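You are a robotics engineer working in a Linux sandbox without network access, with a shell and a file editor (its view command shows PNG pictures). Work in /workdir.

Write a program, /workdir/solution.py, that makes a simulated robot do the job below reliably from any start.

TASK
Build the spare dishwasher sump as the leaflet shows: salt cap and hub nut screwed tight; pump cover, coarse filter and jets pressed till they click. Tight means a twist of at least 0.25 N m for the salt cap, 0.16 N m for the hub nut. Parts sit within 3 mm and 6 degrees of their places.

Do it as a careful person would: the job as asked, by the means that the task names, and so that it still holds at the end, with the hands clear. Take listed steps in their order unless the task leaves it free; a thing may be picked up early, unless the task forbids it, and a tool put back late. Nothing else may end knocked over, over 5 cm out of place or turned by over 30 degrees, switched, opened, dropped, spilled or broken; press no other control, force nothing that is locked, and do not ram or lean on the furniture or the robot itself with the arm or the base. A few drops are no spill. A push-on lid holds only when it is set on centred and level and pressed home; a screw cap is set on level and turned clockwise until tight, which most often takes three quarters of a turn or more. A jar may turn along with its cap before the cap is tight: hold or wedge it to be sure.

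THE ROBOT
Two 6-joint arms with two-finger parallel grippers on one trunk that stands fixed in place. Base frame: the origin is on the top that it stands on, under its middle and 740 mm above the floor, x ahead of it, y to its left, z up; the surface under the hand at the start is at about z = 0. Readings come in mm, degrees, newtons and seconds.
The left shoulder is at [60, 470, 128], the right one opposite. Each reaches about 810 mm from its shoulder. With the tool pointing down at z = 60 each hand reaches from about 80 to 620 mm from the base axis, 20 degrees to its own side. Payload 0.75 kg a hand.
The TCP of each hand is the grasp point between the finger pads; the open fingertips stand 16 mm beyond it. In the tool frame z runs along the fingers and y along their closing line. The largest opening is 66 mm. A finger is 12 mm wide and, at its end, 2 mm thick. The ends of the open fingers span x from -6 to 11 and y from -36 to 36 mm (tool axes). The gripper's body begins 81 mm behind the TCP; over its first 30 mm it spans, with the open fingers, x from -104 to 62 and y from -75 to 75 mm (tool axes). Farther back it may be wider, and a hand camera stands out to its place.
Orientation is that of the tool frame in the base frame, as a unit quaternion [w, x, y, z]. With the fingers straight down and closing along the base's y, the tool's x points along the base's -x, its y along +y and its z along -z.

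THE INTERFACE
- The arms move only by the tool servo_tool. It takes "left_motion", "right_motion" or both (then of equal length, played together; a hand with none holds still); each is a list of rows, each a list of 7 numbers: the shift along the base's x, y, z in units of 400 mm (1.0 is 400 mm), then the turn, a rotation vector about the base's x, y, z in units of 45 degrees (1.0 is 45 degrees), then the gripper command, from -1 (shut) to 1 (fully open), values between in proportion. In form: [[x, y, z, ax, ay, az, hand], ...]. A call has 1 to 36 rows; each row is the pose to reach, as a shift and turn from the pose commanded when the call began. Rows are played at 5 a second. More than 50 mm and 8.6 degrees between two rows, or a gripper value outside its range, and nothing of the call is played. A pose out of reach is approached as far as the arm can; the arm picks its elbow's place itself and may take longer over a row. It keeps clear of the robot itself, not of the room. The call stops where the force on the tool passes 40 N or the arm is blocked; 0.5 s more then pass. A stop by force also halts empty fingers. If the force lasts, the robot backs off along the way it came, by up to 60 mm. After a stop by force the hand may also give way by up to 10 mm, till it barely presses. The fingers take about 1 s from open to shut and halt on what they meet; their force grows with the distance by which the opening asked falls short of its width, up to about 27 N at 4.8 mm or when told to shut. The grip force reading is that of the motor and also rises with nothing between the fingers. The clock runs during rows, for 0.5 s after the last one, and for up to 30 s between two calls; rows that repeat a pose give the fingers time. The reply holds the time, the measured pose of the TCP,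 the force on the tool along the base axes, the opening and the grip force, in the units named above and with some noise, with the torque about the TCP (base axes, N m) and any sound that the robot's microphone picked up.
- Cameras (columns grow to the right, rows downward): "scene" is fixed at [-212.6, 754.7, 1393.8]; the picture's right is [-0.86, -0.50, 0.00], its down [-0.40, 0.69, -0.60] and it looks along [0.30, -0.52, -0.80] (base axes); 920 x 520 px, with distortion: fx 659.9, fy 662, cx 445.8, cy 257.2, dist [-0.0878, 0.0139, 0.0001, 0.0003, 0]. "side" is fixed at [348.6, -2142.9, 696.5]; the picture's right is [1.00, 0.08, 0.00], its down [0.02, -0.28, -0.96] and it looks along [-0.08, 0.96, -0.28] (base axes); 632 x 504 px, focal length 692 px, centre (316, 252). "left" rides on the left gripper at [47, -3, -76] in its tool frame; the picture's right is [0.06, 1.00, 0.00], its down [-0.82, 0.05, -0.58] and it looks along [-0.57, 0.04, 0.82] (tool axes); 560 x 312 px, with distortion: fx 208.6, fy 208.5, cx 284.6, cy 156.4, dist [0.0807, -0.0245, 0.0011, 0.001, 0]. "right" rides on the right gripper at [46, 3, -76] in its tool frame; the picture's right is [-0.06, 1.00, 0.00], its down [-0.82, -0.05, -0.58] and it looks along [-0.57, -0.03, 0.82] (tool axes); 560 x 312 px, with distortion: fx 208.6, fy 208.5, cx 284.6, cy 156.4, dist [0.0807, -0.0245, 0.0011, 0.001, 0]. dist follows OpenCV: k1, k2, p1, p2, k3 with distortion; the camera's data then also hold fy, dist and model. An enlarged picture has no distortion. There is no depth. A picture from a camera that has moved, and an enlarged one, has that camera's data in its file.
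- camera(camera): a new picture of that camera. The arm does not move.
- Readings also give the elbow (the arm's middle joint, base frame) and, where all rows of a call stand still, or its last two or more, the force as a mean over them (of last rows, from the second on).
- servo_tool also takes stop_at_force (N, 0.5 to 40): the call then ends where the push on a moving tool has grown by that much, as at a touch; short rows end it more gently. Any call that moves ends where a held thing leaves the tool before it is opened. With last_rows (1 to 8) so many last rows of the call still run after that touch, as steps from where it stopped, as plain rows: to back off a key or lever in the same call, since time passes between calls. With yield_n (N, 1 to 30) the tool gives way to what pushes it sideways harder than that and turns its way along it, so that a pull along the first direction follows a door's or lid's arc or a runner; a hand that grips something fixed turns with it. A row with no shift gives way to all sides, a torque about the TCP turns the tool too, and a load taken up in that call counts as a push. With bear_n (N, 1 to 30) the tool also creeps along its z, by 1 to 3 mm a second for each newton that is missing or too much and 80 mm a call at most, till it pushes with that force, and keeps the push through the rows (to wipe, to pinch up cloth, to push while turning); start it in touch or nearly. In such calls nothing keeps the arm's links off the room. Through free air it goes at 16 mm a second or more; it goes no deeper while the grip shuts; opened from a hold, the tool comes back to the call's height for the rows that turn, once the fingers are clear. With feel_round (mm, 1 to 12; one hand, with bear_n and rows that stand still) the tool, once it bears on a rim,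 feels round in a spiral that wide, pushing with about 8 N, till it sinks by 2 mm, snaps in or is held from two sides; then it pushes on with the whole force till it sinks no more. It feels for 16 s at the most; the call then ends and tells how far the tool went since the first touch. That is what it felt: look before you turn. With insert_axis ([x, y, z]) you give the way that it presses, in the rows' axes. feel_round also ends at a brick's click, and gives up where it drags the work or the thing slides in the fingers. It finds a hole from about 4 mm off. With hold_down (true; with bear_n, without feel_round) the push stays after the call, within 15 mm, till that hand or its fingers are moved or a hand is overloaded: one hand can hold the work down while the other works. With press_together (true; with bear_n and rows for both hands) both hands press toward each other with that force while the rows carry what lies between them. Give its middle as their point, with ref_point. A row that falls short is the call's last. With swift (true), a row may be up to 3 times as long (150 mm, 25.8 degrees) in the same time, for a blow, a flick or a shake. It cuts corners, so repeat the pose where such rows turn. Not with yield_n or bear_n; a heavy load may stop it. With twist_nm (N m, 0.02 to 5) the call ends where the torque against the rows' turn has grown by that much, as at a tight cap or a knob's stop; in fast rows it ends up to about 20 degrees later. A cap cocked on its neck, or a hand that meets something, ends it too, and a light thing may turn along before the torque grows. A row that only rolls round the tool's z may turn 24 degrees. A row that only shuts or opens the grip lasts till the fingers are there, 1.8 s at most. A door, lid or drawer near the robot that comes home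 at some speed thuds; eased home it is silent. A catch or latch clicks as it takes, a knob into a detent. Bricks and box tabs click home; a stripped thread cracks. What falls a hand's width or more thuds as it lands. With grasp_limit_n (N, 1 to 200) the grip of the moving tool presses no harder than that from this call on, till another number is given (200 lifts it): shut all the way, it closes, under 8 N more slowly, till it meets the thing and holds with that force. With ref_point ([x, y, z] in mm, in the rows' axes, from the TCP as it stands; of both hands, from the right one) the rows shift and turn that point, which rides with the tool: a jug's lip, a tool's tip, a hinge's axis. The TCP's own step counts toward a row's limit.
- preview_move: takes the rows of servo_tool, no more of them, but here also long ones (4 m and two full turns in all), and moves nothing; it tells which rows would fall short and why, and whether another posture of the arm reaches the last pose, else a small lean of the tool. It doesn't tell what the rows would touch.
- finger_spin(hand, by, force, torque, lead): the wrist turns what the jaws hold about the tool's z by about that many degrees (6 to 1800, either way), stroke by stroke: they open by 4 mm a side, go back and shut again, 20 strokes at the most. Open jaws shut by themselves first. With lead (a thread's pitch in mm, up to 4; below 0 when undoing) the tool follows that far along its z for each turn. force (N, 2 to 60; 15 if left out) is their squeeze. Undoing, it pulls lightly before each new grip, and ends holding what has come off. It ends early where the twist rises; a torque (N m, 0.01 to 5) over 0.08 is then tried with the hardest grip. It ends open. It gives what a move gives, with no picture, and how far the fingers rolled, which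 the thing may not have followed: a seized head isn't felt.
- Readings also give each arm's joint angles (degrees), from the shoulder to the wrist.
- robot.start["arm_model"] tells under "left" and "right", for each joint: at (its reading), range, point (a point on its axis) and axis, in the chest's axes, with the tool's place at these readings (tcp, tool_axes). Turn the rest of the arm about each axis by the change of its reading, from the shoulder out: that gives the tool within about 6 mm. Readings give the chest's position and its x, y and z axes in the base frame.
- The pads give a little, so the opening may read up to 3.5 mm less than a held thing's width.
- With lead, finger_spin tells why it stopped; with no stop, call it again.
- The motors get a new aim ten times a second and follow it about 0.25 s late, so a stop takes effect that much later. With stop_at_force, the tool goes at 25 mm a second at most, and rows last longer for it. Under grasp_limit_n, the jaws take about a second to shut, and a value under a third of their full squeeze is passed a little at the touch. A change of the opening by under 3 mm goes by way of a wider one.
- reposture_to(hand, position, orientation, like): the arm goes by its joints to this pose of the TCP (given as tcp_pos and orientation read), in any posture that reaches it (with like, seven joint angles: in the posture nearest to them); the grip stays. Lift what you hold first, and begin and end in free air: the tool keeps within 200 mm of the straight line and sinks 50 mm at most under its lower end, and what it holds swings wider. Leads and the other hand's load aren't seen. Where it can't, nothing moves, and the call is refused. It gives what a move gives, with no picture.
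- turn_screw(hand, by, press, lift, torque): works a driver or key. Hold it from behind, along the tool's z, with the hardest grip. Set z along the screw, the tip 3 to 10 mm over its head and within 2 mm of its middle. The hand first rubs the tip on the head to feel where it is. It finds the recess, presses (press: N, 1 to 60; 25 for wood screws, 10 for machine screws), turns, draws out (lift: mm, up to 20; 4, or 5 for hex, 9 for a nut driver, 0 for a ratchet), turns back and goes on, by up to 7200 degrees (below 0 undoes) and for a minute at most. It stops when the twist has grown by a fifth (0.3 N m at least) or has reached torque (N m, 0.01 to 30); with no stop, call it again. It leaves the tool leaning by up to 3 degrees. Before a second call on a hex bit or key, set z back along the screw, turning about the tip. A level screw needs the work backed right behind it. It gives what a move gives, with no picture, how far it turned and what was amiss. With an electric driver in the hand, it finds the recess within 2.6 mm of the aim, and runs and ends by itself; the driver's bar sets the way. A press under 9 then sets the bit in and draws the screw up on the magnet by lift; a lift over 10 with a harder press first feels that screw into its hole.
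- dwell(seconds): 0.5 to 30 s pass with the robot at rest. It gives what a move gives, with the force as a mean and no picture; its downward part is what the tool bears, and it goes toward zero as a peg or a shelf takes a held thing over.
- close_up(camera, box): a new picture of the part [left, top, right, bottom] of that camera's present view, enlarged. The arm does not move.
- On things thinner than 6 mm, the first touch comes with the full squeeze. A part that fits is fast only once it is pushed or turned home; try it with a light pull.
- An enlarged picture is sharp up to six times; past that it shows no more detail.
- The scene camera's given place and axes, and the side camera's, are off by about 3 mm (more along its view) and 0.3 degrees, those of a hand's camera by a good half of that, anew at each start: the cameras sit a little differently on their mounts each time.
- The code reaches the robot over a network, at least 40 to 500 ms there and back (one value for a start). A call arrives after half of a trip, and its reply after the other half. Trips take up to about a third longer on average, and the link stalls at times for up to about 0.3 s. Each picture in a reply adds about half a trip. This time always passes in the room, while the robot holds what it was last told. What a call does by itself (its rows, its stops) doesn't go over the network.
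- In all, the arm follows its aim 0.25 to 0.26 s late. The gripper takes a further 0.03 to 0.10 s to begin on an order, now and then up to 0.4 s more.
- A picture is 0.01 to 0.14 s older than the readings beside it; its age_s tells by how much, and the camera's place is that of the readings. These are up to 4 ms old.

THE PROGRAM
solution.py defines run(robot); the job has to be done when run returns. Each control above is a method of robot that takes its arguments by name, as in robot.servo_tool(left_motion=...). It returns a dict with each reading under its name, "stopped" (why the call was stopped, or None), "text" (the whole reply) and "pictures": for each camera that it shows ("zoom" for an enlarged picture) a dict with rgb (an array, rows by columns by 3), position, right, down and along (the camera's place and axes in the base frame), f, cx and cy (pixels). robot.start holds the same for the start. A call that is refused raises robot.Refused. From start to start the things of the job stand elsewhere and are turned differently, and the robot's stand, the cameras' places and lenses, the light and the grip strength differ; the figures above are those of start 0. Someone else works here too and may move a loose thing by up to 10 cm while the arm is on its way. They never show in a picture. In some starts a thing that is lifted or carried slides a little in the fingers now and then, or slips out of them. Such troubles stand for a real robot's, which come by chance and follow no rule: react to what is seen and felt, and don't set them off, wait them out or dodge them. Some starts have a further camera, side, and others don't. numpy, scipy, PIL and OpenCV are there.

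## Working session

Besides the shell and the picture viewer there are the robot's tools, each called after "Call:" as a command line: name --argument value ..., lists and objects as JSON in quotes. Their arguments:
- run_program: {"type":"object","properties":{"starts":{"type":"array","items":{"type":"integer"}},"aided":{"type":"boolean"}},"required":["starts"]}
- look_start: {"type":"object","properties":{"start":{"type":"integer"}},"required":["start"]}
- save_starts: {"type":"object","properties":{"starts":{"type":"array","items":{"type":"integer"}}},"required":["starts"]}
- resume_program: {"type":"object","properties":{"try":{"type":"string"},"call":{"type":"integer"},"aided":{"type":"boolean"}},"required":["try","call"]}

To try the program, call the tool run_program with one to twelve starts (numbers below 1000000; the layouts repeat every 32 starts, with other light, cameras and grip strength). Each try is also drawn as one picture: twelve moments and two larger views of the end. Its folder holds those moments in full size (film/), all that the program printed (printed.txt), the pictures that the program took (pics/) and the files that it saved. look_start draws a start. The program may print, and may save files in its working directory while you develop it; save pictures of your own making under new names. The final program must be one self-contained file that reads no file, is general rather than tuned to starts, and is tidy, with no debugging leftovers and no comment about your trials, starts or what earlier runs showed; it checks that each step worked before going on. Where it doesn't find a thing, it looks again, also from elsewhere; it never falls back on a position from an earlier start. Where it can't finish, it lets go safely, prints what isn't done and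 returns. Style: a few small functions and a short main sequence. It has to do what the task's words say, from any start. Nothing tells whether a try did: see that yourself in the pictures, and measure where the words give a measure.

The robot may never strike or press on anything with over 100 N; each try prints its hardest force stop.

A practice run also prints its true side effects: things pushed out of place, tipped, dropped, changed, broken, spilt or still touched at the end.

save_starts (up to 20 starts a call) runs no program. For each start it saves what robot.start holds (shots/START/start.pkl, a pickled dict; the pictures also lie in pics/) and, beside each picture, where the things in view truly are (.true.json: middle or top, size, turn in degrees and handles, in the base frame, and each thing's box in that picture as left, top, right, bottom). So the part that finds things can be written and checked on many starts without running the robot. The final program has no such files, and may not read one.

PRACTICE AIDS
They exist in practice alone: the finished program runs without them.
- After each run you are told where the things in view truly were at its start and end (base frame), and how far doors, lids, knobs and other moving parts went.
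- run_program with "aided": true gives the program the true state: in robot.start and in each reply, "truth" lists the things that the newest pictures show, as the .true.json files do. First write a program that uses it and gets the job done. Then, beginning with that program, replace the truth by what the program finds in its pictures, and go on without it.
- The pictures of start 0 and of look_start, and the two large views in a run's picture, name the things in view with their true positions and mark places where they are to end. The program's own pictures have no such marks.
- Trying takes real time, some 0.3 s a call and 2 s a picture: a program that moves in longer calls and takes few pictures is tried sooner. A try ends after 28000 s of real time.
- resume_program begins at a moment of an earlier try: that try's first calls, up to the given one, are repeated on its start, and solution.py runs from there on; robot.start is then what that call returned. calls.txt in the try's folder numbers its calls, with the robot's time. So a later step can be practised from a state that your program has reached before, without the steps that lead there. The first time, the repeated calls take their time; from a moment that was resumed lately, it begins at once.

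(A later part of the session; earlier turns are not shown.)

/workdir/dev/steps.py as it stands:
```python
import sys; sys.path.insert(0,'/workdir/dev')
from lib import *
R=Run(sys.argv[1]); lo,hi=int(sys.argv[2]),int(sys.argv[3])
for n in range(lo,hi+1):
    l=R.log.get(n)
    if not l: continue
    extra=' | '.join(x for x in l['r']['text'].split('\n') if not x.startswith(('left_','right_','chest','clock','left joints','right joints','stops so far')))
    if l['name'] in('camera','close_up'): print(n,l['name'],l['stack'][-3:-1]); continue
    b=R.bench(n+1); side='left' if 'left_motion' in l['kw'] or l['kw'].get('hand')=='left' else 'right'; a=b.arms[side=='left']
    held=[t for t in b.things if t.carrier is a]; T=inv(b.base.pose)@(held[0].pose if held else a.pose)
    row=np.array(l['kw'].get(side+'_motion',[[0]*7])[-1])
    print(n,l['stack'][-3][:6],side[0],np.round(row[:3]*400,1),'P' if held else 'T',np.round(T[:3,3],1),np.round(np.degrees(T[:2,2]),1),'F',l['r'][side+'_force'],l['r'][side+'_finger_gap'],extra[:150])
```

Call:
run_program --starts '[134,1004,1034,1045,1000,1001,1002,1003,1005,1006,1007,1008]'

```text
start 134: the program ran to its end; ended at 1624 s after 974 calls; force stops 0; side effects: none; picture: runs/030_start134/film.png
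truly, at the start (base frame, mm): sump base middle [329.0, -83.0, 66.0], turned -90.0 degrees; pump impeller middle [200.0, -296.0, 14.0], turned -85.0 degrees; fine filter middle [196.0, 92.0, 25.0], turned -84.0 degrees; flat sieve middle [358.0, 184.0, 8.0], turned -101.0 degrees; salt seal middle [425.0, -274.0, 4.0], turned -88.0 degrees; thrust ring middle [302.0, -282.0, 5.0], turned -85.0 degrees; spray arm middle [189.0, -91.0, 12.0], turned -94.0 degrees; hub washer middle [446.0, -184.0, 4.0], turned -92.0 degrees; pump cover middle [178.0, -371.0, 14.0], turned -79.0 degrees; coarse filter middle [228.0, 208.0, 32.0], turned -94.0 degrees; salt cap middle [520.0, -395.0, 10.0], turned -94.0 degrees; hub nut middle [460.0, 103.0, 10.0], turned -87.0 degrees; blue jet middle [246.0, -376.0, 8.0], turned -88.0 degrees; blue jet middle [269.0, -329.0, 8.0], turned -67.0 degrees; blue jet middle [366.0, -296.0, 8.0], turned -70.0 degrees; blue jet middle [319.0, -337.0, 8.0], turned -103.0 degrees
truly, at the end (base frame, mm): sump base middle [327.0, -88.0, 66.0], turned -90.0 degrees; pump impeller middle [282.0, -163.0, 24.0], turned -38.0 degrees; fine filter middle [308.0, -2.0, 35.0], turned -70.0 degrees; flat sieve middle [309.0, -2.0, 48.0], turned -116.0 degrees; salt seal middle [373.0, -183.0, 44.0], turned -179.0 degrees; thrust ring middle [329.0, -88.0, 87.0], turned -87.0 degrees; spray arm middle [328.0, -88.0, 103.0], turned -91.0 degrees; hub washer middle [328.0, -88.0, 113.0], turned 160.0 degrees; pump cover middle [282.0, -163.0, 47.0], turned -34.0 degrees; coarse filter middle [308.0, -2.0, 46.0], turned -93.0 degrees; salt cap middle [372.0, -183.0, 58.0], turned -71.0 degrees; hub nut middle [328.0, -88.0, 128.0], turned -49.0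 degrees; blue jet middle [327.0, -173.0, 115.0], turned -43.0 degrees; blue jet middle [328.0, -138.0, 115.0], turned -27.0 degrees; blue jet middle [329.0, -3.0, 115.0], turned -40.0 degrees; blue jet middle [329.0, -38.0, 115.0], turned -72.0 degrees
Trying again: the fingers did not get round the pump cover.
Trying again: the orange jet is not where it was.
calls 974 cpu 327

start 1004: the program ran to its end; ended at 1509 s after 987 calls; force stops 0; side effects: none; picture: runs/030_start1004/film.png
truly, at the start (base frame, mm): sump base middle [347.0, -94.0, 66.0], turned -94.0 degrees; pump impeller middle [129.0, -240.0, 14.0], turned -123.0 degrees; fine filter middle [218.0, 147.0, 25.0], turned -122.0 degrees; flat sieve middle [340.0, 209.0, 8.0], turned -71.0 degrees; salt seal middle [438.0, -329.0, 4.0], turned -96.0 degrees; thrust ring middle [308.0, -289.0, 5.0], turned -83.0 degrees; spray arm middle [203.0, -104.0, 12.0], turned -90.0 degrees; hub washer middle [366.0, -292.0, 4.0], turned -88.0 degrees; pump cover middle [209.0, -358.0, 14.0], turned -75.0 degrees; coarse filter middle [202.0, 236.0, 32.0], turned -73.0 degrees; salt cap middle [531.0, -373.0, 10.0], turned -79.0 degrees; hub nut middle [379.0, 109.0, 10.0], turned -98.0 degrees; blue jet middle [229.0, -283.0, 8.0], turned -99.0 degrees; blue jet middle [269.0, -412.0, 8.0], turned -68.0 degrees; blue jet middle [416.0, -272.0, 8.0], turned -106.0 degrees; blue jet middle [454.0, -411.0, 8.0], turned -61.0 degrees
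truly, at the end (base frame, mm): sump base middle [345.0, -96.0, 66.0], turned -95.0 degrees; fine filter middle [333.0, -11.0, 35.0], turned -126.0 degrees; flat sieve middle [333.0, -11.0, 48.0], turned -92.0 degrees; salt seal middle [383.0, -194.0, 44.0], turned -41.0 degrees; spray arm middle [346.0, -96.0, 103.0], turned -95.0 degrees; hub washer middle [346.0, -96.0, 113.0], turned 70.0 degrees; pump cover middle [294.0, -167.0, 47.0], turned -46.0 degrees; coarse filter middle [333.0, -11.0, 46.0], turned 116.0 degrees; salt cap middle [382.0, -194.0, 58.0], turned -149.0 degrees; hub nut middle [346.0, -96.0, 128.0], turned -105.0 degrees; blue jet middle [354.0, -11.0, 115.0], turned 94.0 degrees; blue jet middle [338.0, -181.0, 115.0], turned -13.0 degrees; blue jet middle [350.0, -46.0, 115.0], turned -143.0 degrees; blue jet middle [341.0, -146.0, 115.0], turned -7.0 degrees; orange jet middle [357.0, 23.0, 115.0], turned 121.0 degrees; orange jet middle [335.0, -215.0, 115.0], turned -101.0 degrees
calls 987 cpu 303

start 1034: the program ran to its end; ended at 1581 s after 993 calls; force stops 0; side effects: none; picture: runs/030_start1034/film.png
truly, at the start (base frame, mm): sump base middle [351.0, -83.0, 66.0], turned -86.0 degrees; pump impeller middle [210.0, -275.0, 14.0], turned -67.0 degrees; fine filter middle [197.0, 139.0, 25.0], turned -90.0 degrees; flat sieve middle [337.0, 183.0, 8.0], turned -107.0 degrees; salt seal middle [436.0, -293.0, 4.0], turned -79.0 degrees; thrust ring middle [291.0, -288.0, 5.0], turned -84.0 degrees; spray arm middle [189.0, -67.0, 12.0], turned -94.0 degrees; hub washer middle [368.0, -280.0, 4.0], turned -88.0 degrees; pump cover middle [130.0, -265.0, 14.0], turned -101.0 degrees; coarse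 filter middle [109.0, 136.0, 32.0], turned -56.0 degrees; salt cap middle [510.0, -384.0, 10.0], turned -56.0 degrees; hub nut middle [439.0, 145.0, 10.0], turned -102.0 degrees; blue jet middle [267.0, -334.0, 8.0], turned -104.0 degrees; blue jet middle [377.0, -420.0, 8.0], turned -94.0 degrees; blue jet middle [439.0, -356.0, 8.0], turned -82.0 degrees; blue jet middle [303.0, -414.0, 8.0], turned -82.0 degrees
truly, at the end (base frame, mm): sump base middle [348.0, -88.0, 66.0], turned -87.0 degrees; fine filter middle [324.0, -3.0, 35.0], turned -88.0 degrees; flat sieve middle [323.0, -3.0, 48.0], turned -117.0 degrees; salt seal middle [397.0, -180.0, 44.0], turned -91.0 degrees; thrust ring middle [349.0, -88.0, 87.0], turned -95.0 degrees; spray arm middle [349.0, -88.0, 103.0], turned -87.0 degrees; hub washer middle [349.0, -88.0, 113.0], turned -101.0 degrees; pump cover middle [307.0, -165.0, 47.0], turned -127.0 degrees; coarse filter middle [324.0, -3.0, 46.0], turned -39.0 degrees; salt cap middle [398.0, -180.0, 58.0], turned -45.0 degrees; hub nut middle [349.0, -88.0, 128.0], turned -149.0 degrees; blue jet middle [346.0, -38.0, 115.0], turned -69.0 degrees; blue jet middle [354.0, -173.0, 115.0], turned -33.0 degrees; blue jet middle [344.0, -3.0, 115.0], turned 177.0 degrees; blue jet middle [352.0, -138.0, 115.0], turned -18.0 degrees; orange jet middle [342.0, 32.0, 115.0], turned 147.0 degrees
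Trying again: the pump impeller is not where it was.
Trying again: the coarse filter is not where it was.
calls 993 cpu 319

start 1045: the program ran to its end; ended at 1518 s after 978 calls; force stops 0; side effects: none; picture: runs/030_start1045/film.png
truly, at the start (base frame, mm): sump base middle [355.0, -87.0, 66.0], turned -93.0 degrees; pump impeller middle [229.0, -302.0, 14.0], turned -71.0 degrees; fine filter middle [228.0, 154.0, 25.0], turned -74.0 degrees; flat sieve middle [345.0, 158.0, 8.0], turned -104.0 degrees; salt seal middle [433.0, -289.0, 4.0], turned -95.0 degrees; thrust ring middle [298.0, -273.0, 5.0], turned -88.0 degrees; spray arm middle [172.0, -76.0, 12.0], turned -78.0 degrees; hub washer middle [351.0, -293.0, 4.0], turned -96.0 degrees; pump cover middle [133.0, -287.0, 14.0], turned -84.0 degrees; coarse filter middle [108.0, 170.0, 32.0], turned -83.0 degrees; salt cap middle [496.0, -372.0, 10.0], turned -100.0 degrees; hub nut middle [459.0, 110.0, 10.0], turned -88.0 degrees; blue jet middle [436.0, -361.0, 8.0], turned -91.0 degrees; glass peg middle [375.0, 365.0, 74.0], turned -90.0 degrees; glass peg middle [425.0, 365.0, 74.0], turned -90.0 degrees; glass peg middle [325.0, 365.0, 74.0], turned -90.0 degrees
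truly, at the end (base frame, mm): sump base middle [353.0, -89.0, 66.0], turned -93.0 degrees; pump impeller middle [304.0, -162.0, 24.0], turned -29.0 degrees; fine filter middle [339.0, -4.0, 35.0], turned -132.0 degrees; flat sieve middle [338.0, -4.0, 48.0], turned -17.0 degrees; salt seal middle [392.0, -187.0, 44.0], turned -113.0 degrees; thrust ring middle [354.0, -89.0, 87.0], turned -105.0 degrees; spray arm middle [354.0, -89.0, 103.0], turned -93.0 degrees; hub washer middle [354.0, -89.0, 113.0], turned 4.0 degrees; pump cover middle [304.0, -162.0, 47.0], turned -117.0 degrees; coarse filter middle [339.0, -4.0, 46.0], turned 94.0 degrees; salt cap middle [393.0, -187.0, 58.0], turned -80.0 degrees; hub nut middle [354.0, -89.0, 128.0], turned 157.0 degrees; blue jet middle [349.0, -174.0, 115.0], turned -46.0 degrees; blue jet middle [357.0, -39.0, 115.0], turned -40.0 degrees; blue jet middle [359.0, -4.0, 115.0], turned 161.0 degrees; blue jet middle [351.0, -139.0, 115.0], turned -26.0 degrees
Trying again: the fine filter is not where it was.
calls 978 cpu 306

start 1000: the program ran to its end; ended at 1788 s after 1120 calls; force stops 0; side effects: none; picture: runs/030_start1000/film.png
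truly, at the start (base frame, mm): sump base middle [363.0, -95.0, 66.0], turned -93.0 degrees; pump impeller middle [223.0, -280.0, 14.0], turned -102.0 degrees; fine filter middle [234.0, 160.0, 25.0], turned -89.0 degrees; flat sieve middle [362.0, 170.0, 8.0], turned -103.0 degrees; salt seal middle [433.0, -319.0, 4.0], turned -81.0 degrees; thrust ring middle [310.0, -283.0, 5.0], turned -93.0 degrees; spray arm middle [194.0, -88.0, 12.0], turned -75.0 degrees; hub washer middle [358.0, -301.0, 4.0], turned -89.0 degrees; pump cover middle [161.0, -366.0, 14.0], turned -78.0 degrees; coarse filter middle [92.0, 90.0, 32.0], turned -100.0 degrees; salt cap middle [523.0, -386.0, 10.0], turned -75.0 degrees; hub nut middle [458.0, 139.0, 10.0], turned -95.0 degrees; blue jet middle [228.0, -341.0, 8.0], turned -74.0 degrees; blue jet middle [231.0, -395.0, 8.0], turned -110.0 degrees; blue jet middle [296.0, -336.0, 8.0], turned -75.0 degrees; blue jet middle [284.0, -391.0, 8.0], turned -87.0 degrees
truly, at the end (base frame, mm): sump base middle [360.0, -98.0, 66.0], turned -94.0 degrees; pump impeller middle [311.0, -169.0, 24.0], turned -61.0 degrees; fine filter middle [346.0, -11.0, 35.0], turned 57.0 degrees; flat sieve middle [346.0, -10.0, 48.0], turned 103.0 degrees; salt seal middle [400.0, -195.0, 44.0], turned -71.0 degrees; thrust ring middle [361.0, -97.0, 87.0], turned 37.0 degrees; spray arm middle [361.0, -98.0, 103.0], turned -92.0 degrees; hub washer middle [362.0, -98.0, 113.0], turned 16.0 degrees; pump cover middle [311.0, -170.0, 47.0], turned -38.0 degrees; coarse filter middle [346.0, -11.0, 46.0], turned 72.0 degrees; salt cap middle [399.0, -195.0, 58.0], turned -57.0 degrees; hub nut middle [361.0, -98.0, 128.0], turned -178.0 degrees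; blue jet middle [359.0, -183.0, 115.0], turned -43.0 degrees; blue jet middle [364.0, -13.0, 115.0], turned 112.0 degrees; blue jet middle [360.0, -148.0, 115.0], turned -41.0 degrees; blue jet middle [363.0, -48.0, 115.0], turned -49.0 degrees
Trying again: the coarse filter is not where it was.
Trying again: the coarse filter is not where it was.
Trying again: the blue jet is not where it was.
calls 1120 cpu 329

start 1001: the program ran to its end; ended at 2244 s after 1135 calls; force stops 0; side effects: none; picture: runs/030_start1001/film.png
truly, at the start (base frame, mm): sump base middle [386.0, -87.0, 66.0], turned -88.0 degrees; pump impeller middle [165.0, -279.0, 14.0], turned -70.0 degrees; fine filter middle [139.0, 91.0, 25.0], turned -114.0 degrees; flat sieve middle [352.0, 193.0, 8.0], turned -70.0 degrees; salt seal middle [447.0, -329.0, 4.0], turned -91.0 degrees; thrust ring middle [310.0, -280.0, 5.0], turned -99.0 degrees; spray arm middle [247.0, -72.0, 12.0], turned -86.0 degrees; hub washer middle [363.0, -285.0, 4.0], turned -90.0 degrees; pump cover middle [91.0, -282.0, 14.0], turned -77.0 degrees; coarse filter middle [182.0, 213.0, 32.0], turned -72.0 degrees; salt cap middle [464.0, -418.0, 10.0], turned -84.0 degrees; hub nut middle [455.0, 100.0, 10.0], turned -90.0 degrees; blue jet middle [259.0, -250.0, 8.0], turned -87.0 degrees; blue jet middle [253.0, -301.0, 8.0], turned -119.0 degrees; blue jet middle [237.0, -349.0, 8.0], turned -63.0 degrees; blue jet middle [449.0, -269.0, 8.0], turned -104.0 degrees
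truly, at the end (base frame, mm): sump base middle [384.0, -89.0, 66.0], turned -89.0 degrees; pump impeller middle [341.0, -164.0, 24.0], turned -114.0 degrees; fine filter middle [364.0, -5.0, 35.0], turned 127.0 degrees; flat sieve middle [364.0, -4.0, 48.0], turned 139.0 degrees; salt seal middle [430.0, -182.0, 44.0], turned -106.0 degrees; thrust ring middle [385.0, -89.0, 87.0], turned -114.0 degrees; spray arm middle [385.0, -89.0, 103.0], turned -90.0 degrees; hub washer middle [385.0, -89.0, 113.0], turned 29.0 degrees; pump cover middle [340.0, -165.0, 47.0], turned -105.0 degrees; coarse filter middle [364.0, -5.0, 46.0], turned 49.0 degrees; salt cap middle [431.0, -183.0, 58.0], turned -74.0 degrees; hub nut middle [385.0, -89.0, 128.0], turned -95.0 degrees; blue jet middle [385.0, -174.0, 115.0], turned -74.0 degrees; blue jet middle [386.0, -39.0, 115.0], turned 109.0 degrees; blue jet middle [386.0, -4.0, 115.0], turned 175.0 degrees; blue jet middle [385.0, -139.0, 115.0], turned 57.0 degrees
Trying again: the pump impeller is not where it was.
calls 1135 cpu 352

start 1002: the program ran to its end; ended at 923 s after 511 calls; force stops 0; side effects: none; picture: runs/030_start1002/film.png
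truly, at the start (base frame, mm): sump base middle [351.0, -83.0, 66.0], turned -86.0 degrees; pump impeller middle [210.0, -275.0, 14.0], turned -67.0 degrees; fine filter middle [197.0, 138.0, 25.0], turned -90.0 degrees; flat sieve middle [337.0, 183.0, 8.0], turned -107.0 degrees; salt seal middle [435.0, -293.0, 4.0], turned -79.0 degrees; thrust ring middle [290.0, -288.0, 5.0], turned -84.0 degrees; spray arm middle [189.0, -67.0, 12.0], turned -94.0 degrees; hub washer middle [368.0, -280.0, 4.0], turned -88.0 degrees; pump cover middle [130.0, -265.0, 14.0], turned -101.0 degrees; coarse filter middle [109.0, 136.0, 32.0], turned -56.0 degrees; salt cap middle [509.0, -385.0, 10.0], turned -56.0 degrees; hub nut middle [439.0, 145.0, 10.0], turned -102.0 degrees; blue jet middle [267.0, -334.0, 8.0], turned -104.0 degrees; blue jet middle [377.0, -420.0, 8.0], turned -94.0 degrees; blue jet middle [439.0, -357.0, 8.0], turned -83.0 degrees; blue jet middle [303.0, -415.0, 8.0], turned -82.0 degrees
truly, at the end (base frame, mm): sump base middle [351.0, -84.0, 66.0], turned -86.0 degrees; pump impeller middle [312.0, -161.0, 24.0], turned -93.0 degrees; fine filter middle [126.0, -17.0, 26.0], turned -94.0 degrees; flat sieve middle [337.0, 183.0, 8.0], turned -107.0 degrees; salt seal middle [435.0, -293.0, 4.0], turned -79.0 degrees; thrust ring middle [290.0, -288.0, 5.0], turned -84.0 degrees; spray arm middle [189.0, -67.0, 12.0], turned -94.0 degrees; hub washer middle [368.0, -280.0, 4.0], turned -88.0 degrees; pump cover middle [312.0, -161.0, 47.0], turned -126.0 degrees; coarse filter middle [109.0, 136.0, 32.0], turned -56.0 degrees; salt cap middle [509.0, -385.0, 10.0], turned -56.0 degrees; hub nut middle [439.0, 145.0, 10.0], turned -102.0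 degrees; blue jet middle [267.0, -334.0, 8.0], turned -104.0 degrees; blue jet middle [377.0, -420.0, 8.0], turned -94.0 degrees; blue jet middle [439.0, -357.0, 8.0], turned -83.0 degrees; blue jet middle [303.0, -415.0, 8.0], turned -82.0 degrees
Trying again: the fine filter did not go home.
Trying again: the fine filter did not go home.
Trying again: the fine filter is not where it was.
Trying again: the fine filter was not found.
Trying again: the fine filter is not where it was.
Trying again: the fine filter was not found.
Trying again: the fine filter was not found.
Trying again: the fine filter was not found.
Trying again: the fine filter was not found.
Trying again: the fine filter was not found.
Stopped: the fine filter could not be put in its place. Not fitted: fine filter, flat sieve, coarse filter, salt seal, salt cap, thrust ring, spray arm, hub washer, hub nut, orange jet, blue jet, blue jet, blue jet, blue jet, orange jet.
calls 511 cpu 289

start 1003: the program ran to its end; ended at 1544 s after 968 calls; force stops 0; side effects: none; picture: runs/030_start1003/film.png
truly, at the start (base frame, mm): sump base middle [382.0, -80.0, 66.0], turned -88.0 degrees; pump impeller middle [200.0, -279.0, 14.0], turned -67.0 degrees; fine filter middle [231.0, 125.0, 25.0], turned -73.0 degrees; flat sieve middle [360.0, 145.0, 8.0], turned -94.0 degrees; salt seal middle [433.0, -292.0, 4.0], turned -90.0 degrees; thrust ring middle [282.0, -283.0, 5.0], turned -76.0 degrees; spray arm middle [221.0, -100.0, 12.0], turned -100.0 degrees; hub washer middle [357.0, -296.0, 4.0], turned -92.0 degrees; pump cover middle [168.0, -361.0, 14.0], turned -110.0 degrees; coarse filter middle [111.0, 86.0, 32.0], turned -96.0 degrees; salt cap middle [460.0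, -412.0, 10.0], turned -100.0 degrees; hub nut middle [452.0, 137.0, 10.0], turned -70.0 degrees; blue jet middle [238.0, -359.0, 8.0], turned -93.0 degrees; blue jet middle [270.0, -402.0, 8.0], turned -63.0 degrees; blue jet middle [325.0, -350.0, 8.0], turned -84.0 degrees; blue jet middle [284.0, -328.0, 8.0], turned -77.0 degrees
truly, at the end (base frame, mm): sump base middle [380.0, -81.0, 66.0], turned -89.0 degrees; pump impeller middle [336.0, -156.0, 24.0], turned -118.0 degrees; fine filter middle [361.0, 5.0, 35.0], turned -76.0 degrees; flat sieve middle [361.0, 5.0, 48.0], turned -109.0 degrees; salt seal middle [427.0, -175.0, 44.0], turned -105.0 degrees; thrust ring middle [381.0, -81.0, 87.0], turned -89.0 degrees; spray arm middle [381.0, -81.0, 103.0], turned -89.0 degrees; hub washer middle [381.0, -81.0, 113.0], turned 14.0 degrees; pump cover middle [336.0, -156.0, 47.0], turned -109.0 degrees; coarse filter middle [361.0, 5.0, 46.0], turned 127.0 degrees; salt cap middle [427.0, -175.0, 58.0], turned -75.0 degrees; hub nut middle [381.0, -81.0, 128.0], turned -106.0 degrees; blue jet middle [381.0, -31.0, 115.0], turned 136.0 degrees; blue jet middle [380.0, 4.0, 115.0], turned 149.0 degrees; blue jet middle [382.0, -131.0, 115.0], turned -26.0 degrees; blue jet middle [383.0, -166.0, 115.0], turned -62.0 degrees
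Trying again: the pump impeller is not where it was.
calls 968 cpu 298

start 1005: the program ran to its end; ended at 1851 s after 937 calls; force stops 0; side effects: none; picture: runs/030_start1005/film.png
truly, at the start (base frame, mm): sump base middle [375.0, -81.0, 66.0], turned -93.0 degrees; pump impeller middle [90.0, -148.0, 14.0], turned -105.0 degrees; fine filter middle [200.0, 139.0, 25.0], turned -96.0 degrees; flat sieve middle [339.0, 197.0, 8.0], turned -67.0 degrees; salt seal middle [441.0, -304.0, 4.0], turned -94.0 degrees; thrust ring middle [308.0, -279.0, 5.0], turned -96.0 degrees; spray arm middle [182.0, -69.0, 12.0], turned -76.0 degrees; hub washer middle [379.0, -289.0, 4.0], turned -87.0 degrees; pump cover middle [143.0, -251.0, 14.0], turned -90.0 degrees; coarse filter middle [126.0, 180.0, 32.0], turned -81.0 degrees; salt cap middle [442.0, -398.0, 10.0], turned -71.0 degrees; hub nut middle [455.0, 102.0, 10.0], turned -92.0 degrees; blue jet middle [246.0, -327.0, 8.0], turned -91.0 degrees; blue jet middle [191.0, -319.0, 8.0], turned -85.0 degrees; blue jet middle [284.0, -370.0, 8.0], turned -114.0 degrees; blue jet middle [317.0, -411.0, 8.0], turned -92.0 degrees
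truly, at the end (base frame, mm): sump base middle [374.0, -84.0, 66.0], turned -93.0 degrees; pump impeller middle [325.0, -157.0, 24.0], turned -107.0 degrees; fine filter middle [360.0, 0.0, 35.0], turned 143.0 degrees; flat sieve middle [361.0, -1.0, 48.0], turned 142.0 degrees; salt seal middle [414.0, -181.0, 44.0], turned -98.0 degrees; thrust ring middle [375.0, -85.0, 87.0], turned -85.0 degrees; spray arm middle [375.0, -85.0, 103.0], turned -93.0 degrees; hub washer middle [375.0, -85.0, 113.0], turned 20.0 degrees; pump cover middle [325.0, -157.0, 47.0], turned -109.0 degrees; coarse filter middle [360.0, 0.0, 46.0], turned 80.0 degrees; salt cap middle [414.0, -182.0, 58.0], turned -50.0 degrees; hub nut middle [375.0, -84.0, 128.0], turned -83.0 degrees; blue jet middle [378.0, -35.0, 115.0], turned -31.0 degrees; blue jet middle [371.0, -170.0, 115.0], turned -58.0 degrees; blue jet middle [372.0, -135.0, 115.0], turned -74.0 degrees; blue jet middle [379.0, 0.0, 115.0], turned 154.0 degrees
calls 937 cpu 299

start 1006: the program ran to its end; ended at 1453 s after 920 calls; force stops 0; side effects: none; picture: runs/030_start1006/film.png
truly, at the start (base frame, mm): sump base middle [374.0, -88.0, 66.0], turned -93.0 degrees; pump impeller middle [216.0, -323.0, 14.0], turned -113.0 degrees; fine filter middle [175.0, 116.0, 25.0], turned -77.0 degrees; flat sieve middle [340.0, 202.0, 8.0], turned -88.0 degrees; salt seal middle [445.0, -290.0, 4.0], turned -90.0 degrees; thrust ring middle [313.0, -286.0, 5.0], turned -110.0 degrees; spray arm middle [158.0, -69.0, 12.0], turned -81.0 degrees; hub washer middle [380.0, -286.0, 4.0], turned -89.0 degrees; pump cover middle [95.0, -309.0, 14.0], turned -100.0 degrees; coarse filter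 middle [149.0, 194.0, 32.0], turned -75.0 degrees; salt cap middle [455.0, -376.0, 10.0], turned -74.0 degrees; hub nut middle [381.0, 102.0, 10.0], turned -92.0 degrees; blue jet middle [163.0, -252.0, 8.0], turned -108.0 degrees; blue jet middle [202.0, -401.0, 8.0], turned -68.0 degrees; blue jet middle [305.0, -346.0, 8.0], turned -93.0 degrees; blue jet middle [319.0, -434.0, 8.0], turned -115.0 degrees
truly, at the end (base frame, mm): sump base middle [369.0, -93.0, 66.0], turned -94.0 degrees; pump impeller middle [319.0, -164.0, 24.0], turned -72.0 degrees; fine filter middle [357.0, -7.0, 35.0], turned 69.0 degrees; flat sieve middle [356.0, -7.0, 48.0], turned -3.0 degrees; salt seal middle [407.0, -190.0, 44.0], turned -5.0 degrees; thrust ring middle [371.0, -93.0, 87.0], turned -94.0 degrees; spray arm middle [371.0, -94.0, 103.0], turned -94.0 degrees; hub washer middle [371.0, -94.0, 113.0], turned 87.0 degrees; pump cover middle [319.0, -164.0, 47.0], turned -120.0 degrees; coarse filter middle [357.0, -7.0, 46.0], turned 42.0 degrees; salt cap middle [407.0, -191.0, 58.0], turned -55.0 degrees; hub nut middle [371.0, -93.0, 128.0], turned -56.0 degrees; blue jet middle [365.0, -179.0, 115.0], turned -97.0 degrees; blue jet middle [377.0, -9.0, 115.0], turned 169.0 degrees; blue jet middle [367.0, -144.0, 115.0], turned -88.0 degrees; blue jet middle [374.0, -44.0, 115.0], turned -59.0 degrees
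calls 920 cpu 280

start 1007: the program ran to its end; ended at 1518 s after 970 calls; force stops 0; side effects: none; picture: runs/030_start1007/film.png
truly, at the start (base frame, mm): sump base middle [343.0, -80.0, 66.0], turned -92.0 degrees; pump impeller middle [218.0, -281.0, 14.0], turned -88.0 degrees; fine filter middle [277.0, 133.0, 25.0], turned -106.0 degrees; flat sieve middle [409.0, 204.0, 8.0], turned -77.0 degrees; salt seal middle [437.0, -331.0, 4.0], turned -89.0 degrees; thrust ring middle [300.0, -291.0, 5.0], turned -86.0 degrees; spray arm middle [158.0, -97.0, 12.0], turned -97.0 degrees; hub washer middle [368.0, -285.0, 4.0], turned -65.0 degrees; pump cover middle [185.0, -349.0, 14.0], turned -98.0 degrees; coarse filter middle [175.0, 199.0, 32.0], turned -112.0 degrees; salt cap middle [524.0, -349.0, 10.0], turned -92.0 degrees; hub nut middle [433.0, 103.0, 10.0], turned -92.0 degrees; blue jet middle [246.0, -357.0, 8.0], turned -68.0 degrees; blue jet middle [341.0, -443.0, 8.0], turned -67.0 degrees; blue jet middle [424.0, -265.0, 8.0], turned -79.0 degrees; blue jet middle [325.0, -361.0, 8.0], turned -75.0 degrees
truly, at the end (base frame, mm): sump base middle [342.0, -81.0, 66.0], turned -92.0 degrees; pump impeller middle [295.0, -154.0, 24.0], turned -60.0 degrees; fine filter middle [326.0, 6.0, 35.0], turned -111.0 degrees; flat sieve middle [326.0, 5.0, 48.0], turned -109.0 degrees; salt seal middle [384.0, -177.0, 44.0], turned -91.0 degrees; thrust ring middle [344.0, -81.0, 87.0], turned -73.0 degrees; spray arm middle [344.0, -81.0, 103.0], turned -92.0 degrees; hub washer middle [344.0, -81.0, 113.0], turned 23.0 degrees; pump cover middle [295.0, -154.0, 47.0], turned -86.0 degrees; coarse filter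 middle [326.0, 6.0, 46.0], turned -114.0 degrees; salt cap middle [384.0, -177.0, 58.0], turned -145.0 degrees; hub nut middle [344.0, -81.0, 128.0], turned 16.0 degrees; blue jet middle [341.0, -166.0, 115.0], turned -27.0 degrees; blue jet middle [346.0, -31.0, 115.0], turned 4.0 degrees; blue jet middle [347.0, 4.0, 115.0], turned 127.0 degrees; blue jet middle [342.0, -131.0, 115.0], turned -57.0 degrees
calls 970 cpu 280

start 1008: the program ran to its end; ended at 1443 s after 927 calls; force stops 0; side effects: none; picture: runs/030_start1008/film.png
truly, at the start (base frame, mm): sump base middle [351.0, -86.0, 66.0], turned -84.0 degrees; pump impeller middle [218.0, -291.0, 14.0], turned -95.0 degrees; fine filter middle [168.0, 114.0, 25.0], turned -107.0 degrees; flat sieve middle [334.0, 176.0, 8.0], turned -98.0 degrees; salt seal middle [445.0, -290.0, 4.0], turned -90.0 degrees; thrust ring middle [299.0, -290.0, 5.0], turned -87.0 degrees; spray arm middle [171.0, -83.0, 12.0], turned -97.0 degrees; hub washer middle [377.0, -285.0, 4.0], turned -84.0 degrees; pump cover middle [114.0, -328.0, 14.0], turned -94.0 degrees; coarse filter middle [196.0, 198.0, 32.0], turned -83.0 degrees; salt cap middle [451.0, -378.0, 10.0], turned -90.0 degrees; hub nut middle [458.0, 129.0, 10.0], turned -92.0 degrees; blue jet middle [258.0, -346.0, 8.0], turned -87.0 degrees; blue jet middle [174.0, -344.0, 8.0], turned -88.0 degrees; blue jet middle [304.0, -341.0, 8.0], turned -103.0 degrees; blue jet middle [333.0, -425.0, 8.0], turned -120.0 degrees
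truly, at the end (base frame, mm): sump base middle [348.0, -88.0, 66.0], turned -84.0 degrees; fine filter middle [322.0, -6.0, 35.0], turned -88.0 degrees; flat sieve middle [321.0, -6.0, 48.0], turned -110.0 degrees; salt seal middle [402.0, -178.0, 44.0], turned -24.0 degrees; spray arm middle [350.0, -89.0, 103.0], turned -85.0 degrees; hub washer middle [350.0, -89.0, 113.0], turned 87.0 degrees; pump cover middle [311.0, -167.0, 47.0], turned -119.0 degrees; coarse filter middle [322.0, -6.0, 46.0], turned -2.0 degrees; salt cap middle [403.0, -178.0, 58.0], turned -57.0 degrees; hub nut middle [350.0, -88.0, 128.0], turned -124.0 degrees; blue jet middle [345.0, -39.0, 115.0], turned -51.0 degrees; blue jet middle [354.0, -139.0, 115.0], turned -54.0 degrees; blue jet middle [342.0, -4.0, 115.0], turned 128.0 degrees; blue jet middle [358.0, -173.0, 115.0], turned -55.0 degrees; orange jet middle [361.0, -208.0, 115.0], turned -89.0 degrees; orange jet middle [339.0, 31.0, 115.0], turned -177.0 degrees
Trying again: the salt cap is not where it was.
calls 927 cpu 305
```

```bash
cd /workdir; grep -A22 "PLAN fine" runs/030_start1002/say.txt | head -30 | cut -c1-170; python3 dev/steps.py 030_start1002 140 192 | cut -c1-130
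```

```text
[116] PLAN fine filter 5.2 left 0
[122] look43 fine filter [-0.56  0.1  -0.1   0.    0.   -0.  ] 0.71
[125] look36 fine filter [-0.21  0.04 -0.06  0.    0.   -0.  ] 0.7
[136] look33 fine filter [-0.15 -0.27  0.12  0.    0.    0.  ] 0.63
[143] hold fine filter 50.3 [ 1.34 -0.01  0.13 -0.03  0.2  -0.  ] [0.72, 0.72]
[149] RIM fine filter [ 1.34  0.3  29.43  0.01 -0.27  0.14] 5.9
[150] STOPPED stopped in row 2 (left hand): it sank and bears again, or is held from two sides; the commanded pose is now the measured one
[150] felt [-3.    2.73 23.8  -1.04 -1.13  0.02] 0.5 , -170.0]
the left tool went since the first touch: [-5.2, 3.3, -5.6]
chest position: [0.0, -0.1, 128.0]
chest axes: [[1.0, 0.0, 0.0001], [0.0, 1.0, 0.0], [-0.0001, 0.0, 1.0]]
stopped in row 2 (left hand): it sank and bears again, or is held from two sides; the commanded pose is now the measured one
[150] HARDER fine filter [-3.    2.73 23.8  -1.04 -1.13  0.02] 0.5
[152] seated fine filter [-2.99  2.31 23.3  -1.94 -1.53 -0.06] 12.3 
[152] TROUBLE the fine filter did not go home
[158] hold fine filter 50.4 [-13.28  -0.11   4.11   0.05 -10.84   0.01] [0.44, 0.58]
[165] HARDER fine filter [-0.49  0.87 21.71  0.3   0.18  0.12] 5.08
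[166] seated fine filter [-0.2   0.5  21.83 -0.58 -0.26  0.15] 10.7 
[166] TROUBLE the fine filter did not go home
[171] hold fine filter 50.4 [ 7.18  0.44 -6.09 -0.51  2.27 -0.34] [0.55, 0.74]
[179] PLAN fine filter 5.1 left 0
[182] look43 fine filter [-5.56 -3.12  0.24  0.    0.    0.  ] 0.1
[182] TROUBLE the fine filter is not where it was
[244] TROUBLE the fine filter was not found
[304] PLAN fine filter 5.2 right 0
[308] look43 fine filter [-2.03  2.93  0.18  0.    0.    0.  ] 0.2
[308] TROUBLE the fine filter is not where it was
[348] TROUBLE the fine filter was not found
[387] TROUBLE the fine filter was not found
[428] TROUBLE the fine filter was not found
140 travel l [ 129.9 -139.6   -0.8] P [-22.7  81.7  79.6] [-0.3  1. ] F [-9.9, 16.2, -4.0] 50.3 
141 travel l [  2.8   2.5 -17.6] P [-20.1  84.   66.4] [0.1 0.3] F [1.5, -1.7, 3.5] 50.3 
142 camera ['look_at_seat', 'shoot']
143 close_up ['look_at_seat', 'shoot']
144 lower l [ 1.   0.4 -8.6] P [-21.4  86.1  54.6] [ 0.1 -0.1] F [1.9, -3.9, 3.2] 50.3 
145 lower l [ 1.5 -1.  -4.7] P [-20.8  85.7  51.2] [ 0.2 -0.2] F [-2.4, 4.7, 1.0] 50.3 
146 lower l [ 0.7 -0.5 -3.6] P [-19.1  84.1  44.9] [-0.1  0.1] F [4.4, -6.8, 3.1] 50.3 
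147 lower l [-0.9  0.7 -2.5] P [-18.4  84.8  42.8] [-0.2 -0.1] F [3.0, -4.9, 3.5] 50.3 
148 lower l [-1.4  0.1 -2.5] P [-18.7  85.3  39.5] [-0.2 -0.2] F [6.2, -10.7, 7.2] 50.3 
149 lower l [-1.1 -0.3 -2.4] P [-18.6  85.2  39.4] [-0.3  0. ] F [6.8, -11.8, 9.4] 50.3 
150 instal l [0. 0. 0.] P [-22.8  87.9  33.8] [-1.1  1.1] F [1.8, -3.2, 4.0] 50.4 the left tool went since the first touch: [-5.2,
151 lower l [ 0. -0. -7.] P [-22.9  87.7  33.6] [-1.1  1.6] F [3.7, -6.9, 11.4] 50.4 
152 lower l [ 0.1 -0.  -7. ] P [-22.8  87.5  33.3] [-1.4  2. ] F [1.2, -2.0, 15.8] 50.4 
153 lift l [-0.3  0.1 45. ] P [-22.8  88.3  65.1] [-1.   1.2] F [-6.0, 11.0, -4.2] 50.4 
154 travel l [-0.1  0.1 15. ] P [-22.8  88.3  80.2] [-1.   1.2] F [-6.0, 11.6, -5.1] 50.4 
155 travel l [ 4.1 -4.   0.1] P [-21.7  84.2  82.7] [-0.   0.1] F [-9.2, 15.7, -5.4] 50.4 
156 travel l [  1.7   0.7 -20.7] P [-19.3  83.6  62.5] [-0.1  0.1] F [3.2, -6.3, 3.9] 50.4 
157 camera ['look_at_seat', 'shoot']
158 close_up ['look_at_seat', 'shoot']
159 lower l [-2.2  4.6 -5.2] P [-20.7  86.5  52. ] [-0.1 -0.1] F [-8.7, 13.8, -2.9] 50.4 
160 lower l [ 0.9 -1.4 -3.8] P [-19.8  85.2  49.9] [-0.2  0.1] F [-3.9, 5.2, 1.6] 50.4 
161 lower l [ 0.  -0.3 -3.1] P [-19.7  84.5  44.6] [ 0.  -0.1] F [-6.4, 10.6, -2.1] 50.4 
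162 lower l [-0.6  0.5 -2.5] P [-20.6  86.2  31.6] [ 0.5 -1.1] F [10.6, -17.8, 2.2] 50.4 
163 lower l [-0.1 -0.1 -3. ] P [-20.5  86.1  31.6] [ 0.3 -0.7] F [11.6, -18.4, 4.3] 50.4 
164 lower l [-0. -0. -3.] P [-20.4  85.9  31.7] [ 0.2 -0.3] F [10.2, -16.6, 7.3] 50.4 
165 lower l [-0. -0. -3.] P [-20.4  85.9  31.7] [ 0.2 -0.3] F [10.5, -15.9, 8.4] 50.4 
166 lower l [-0.1 -0.1 -7. ] P [-20.2  85.5  31.8] [-0.2  0.6] F [7.2, -13.7, 14.0] 50.4 
167 lift l [-10.8  18.4  44.9] P [-28.6 103.1  58.6] [ 0.5 -0.8] F [12.3, -21.1, 1.4] 50.4 
168 travel l [ 0.2  0.2 15. ] P [-29.7 104.5  80.5] [ 0.3 -0.5] F [-5.1, 9.9, -5.0] 50.4 
169 travel l [-139.   -26.7   -7.2] P [-170.1   86.9   70.8] [ 0.1 -0.8] F [4.8, -20.0, 2.2] 50.4 
170 travel l [  0.9  -0.3 -45.8] P [-167.6   87.5   25. ] [-0.1  0.1] F [5.2, -17.5, -1.3] 50.4 
171 close_up ['set_down', 'shoot']
172 lower l [-0.9 -4.4 -5.6] P [-170.    87.8   25.5] [-0.  -0.2] F [5.6, -18.0, -0.6] 50.4 
173 lower l [ 1.2 -1.5 -3.5] P [-168.8   85.3   25.3] [-0.1  0.4] F [2.9, -12.1, 1.3] 50.4 
174 lower l [-0.1  0.4 -3.4] P [-168.7   85.6   24.1] [-0.   0.6] F [0.7, -4.8, 0.5] 50.4 
175 lower l [-0.2 -0.1 -3. ] P [-168.9   86.3   24.4] [-0.   0.4] F [-1.7, 7.4, -1.5] 50.4 
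176 lower l [-0.  -0.6 -3.1] P [-168.7   85.3   24.4] [0.1 0.2] F [-4.7, 14.1, 0.1] 50.4 
177 lower l [-0.4  0.5 -3.1] T [-167.8   81.4   74.2] [-2.  8.] F [-0.4, 1.0, 6.5] 50.4 
178 let_go l [0. 0. 0.] T [-167.5   82.    71. ] [-2.1  8.4] F [-2.9, 11.0, -1.2] 60.4 
179 lift l [ 0.   0.3 50. ] T [-167.5   82.5  105.9] [-2.3  9.8] F [0.1, -0.9, -5.4] 60.4 
180 pick l [0. 0. 0.] T [-167.2   82.1  107.5] [-2.3  9.6] F [3.1, -11.5, -1.8] 66.0 
181 travel l [-0.7  0.3 -0.4] T [-167.    81.3  108.9] [-0.1  0.1] F [5.1, -16.2, 0.6] 66.0 
182 close_up ['sight', 'shoot']
183 lift l [-0.2  0.2 45. ] T [-167.2   82.5  150.7] [-0.2  0.3] F [1.0, -2.6, -5.6] 66.0 
184 travel l [  0.8   0.7 104.2] T [-167.3   79.3  270.3] [ 0.1 -1.3] F [-3.7, 14.9, -7.3] 66.0 
185 travel l [133.1 612.3 -16.1] T [ -1.3 691.  254.1] [-0.2 -0.8] F [-5.7, -3.3, -3.6] 66.0 
186 close_up ['fetch', 'find']
187 travel l [-163.9 -517.     0.2] T [-188.5  178.9  254. ] [ 0.8 -2.9] F [-2.1, 8.9, -6.2] 66.0 
188 travel l [-3.6 -1.9 -3.9] T [-190.9  175.2  253.8] [ 0.8 -3.5] F [2.2, -2.5, 4.3] 66.0 
189 close_up ['sweep', 'shoot']
190 travel l [164.8 520.2   0.7] T [ -3.7 692.1 250.9] [-0.7 -0.5] F [-5.6, -3.9, -4.5] 66.0 
191 travel r [-145.6  329.3    1.5] T [-203.9   -5.4  268.9] [1.2 1.1] F [-2.8, -9.7, -7.4] 30.5 
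192 travel r [  1.4   3.7 -18.7] T [-203.5   -0.   255.8] [0.9 1.7] F [0.5, 1.5, 5.9] 30.5 
```

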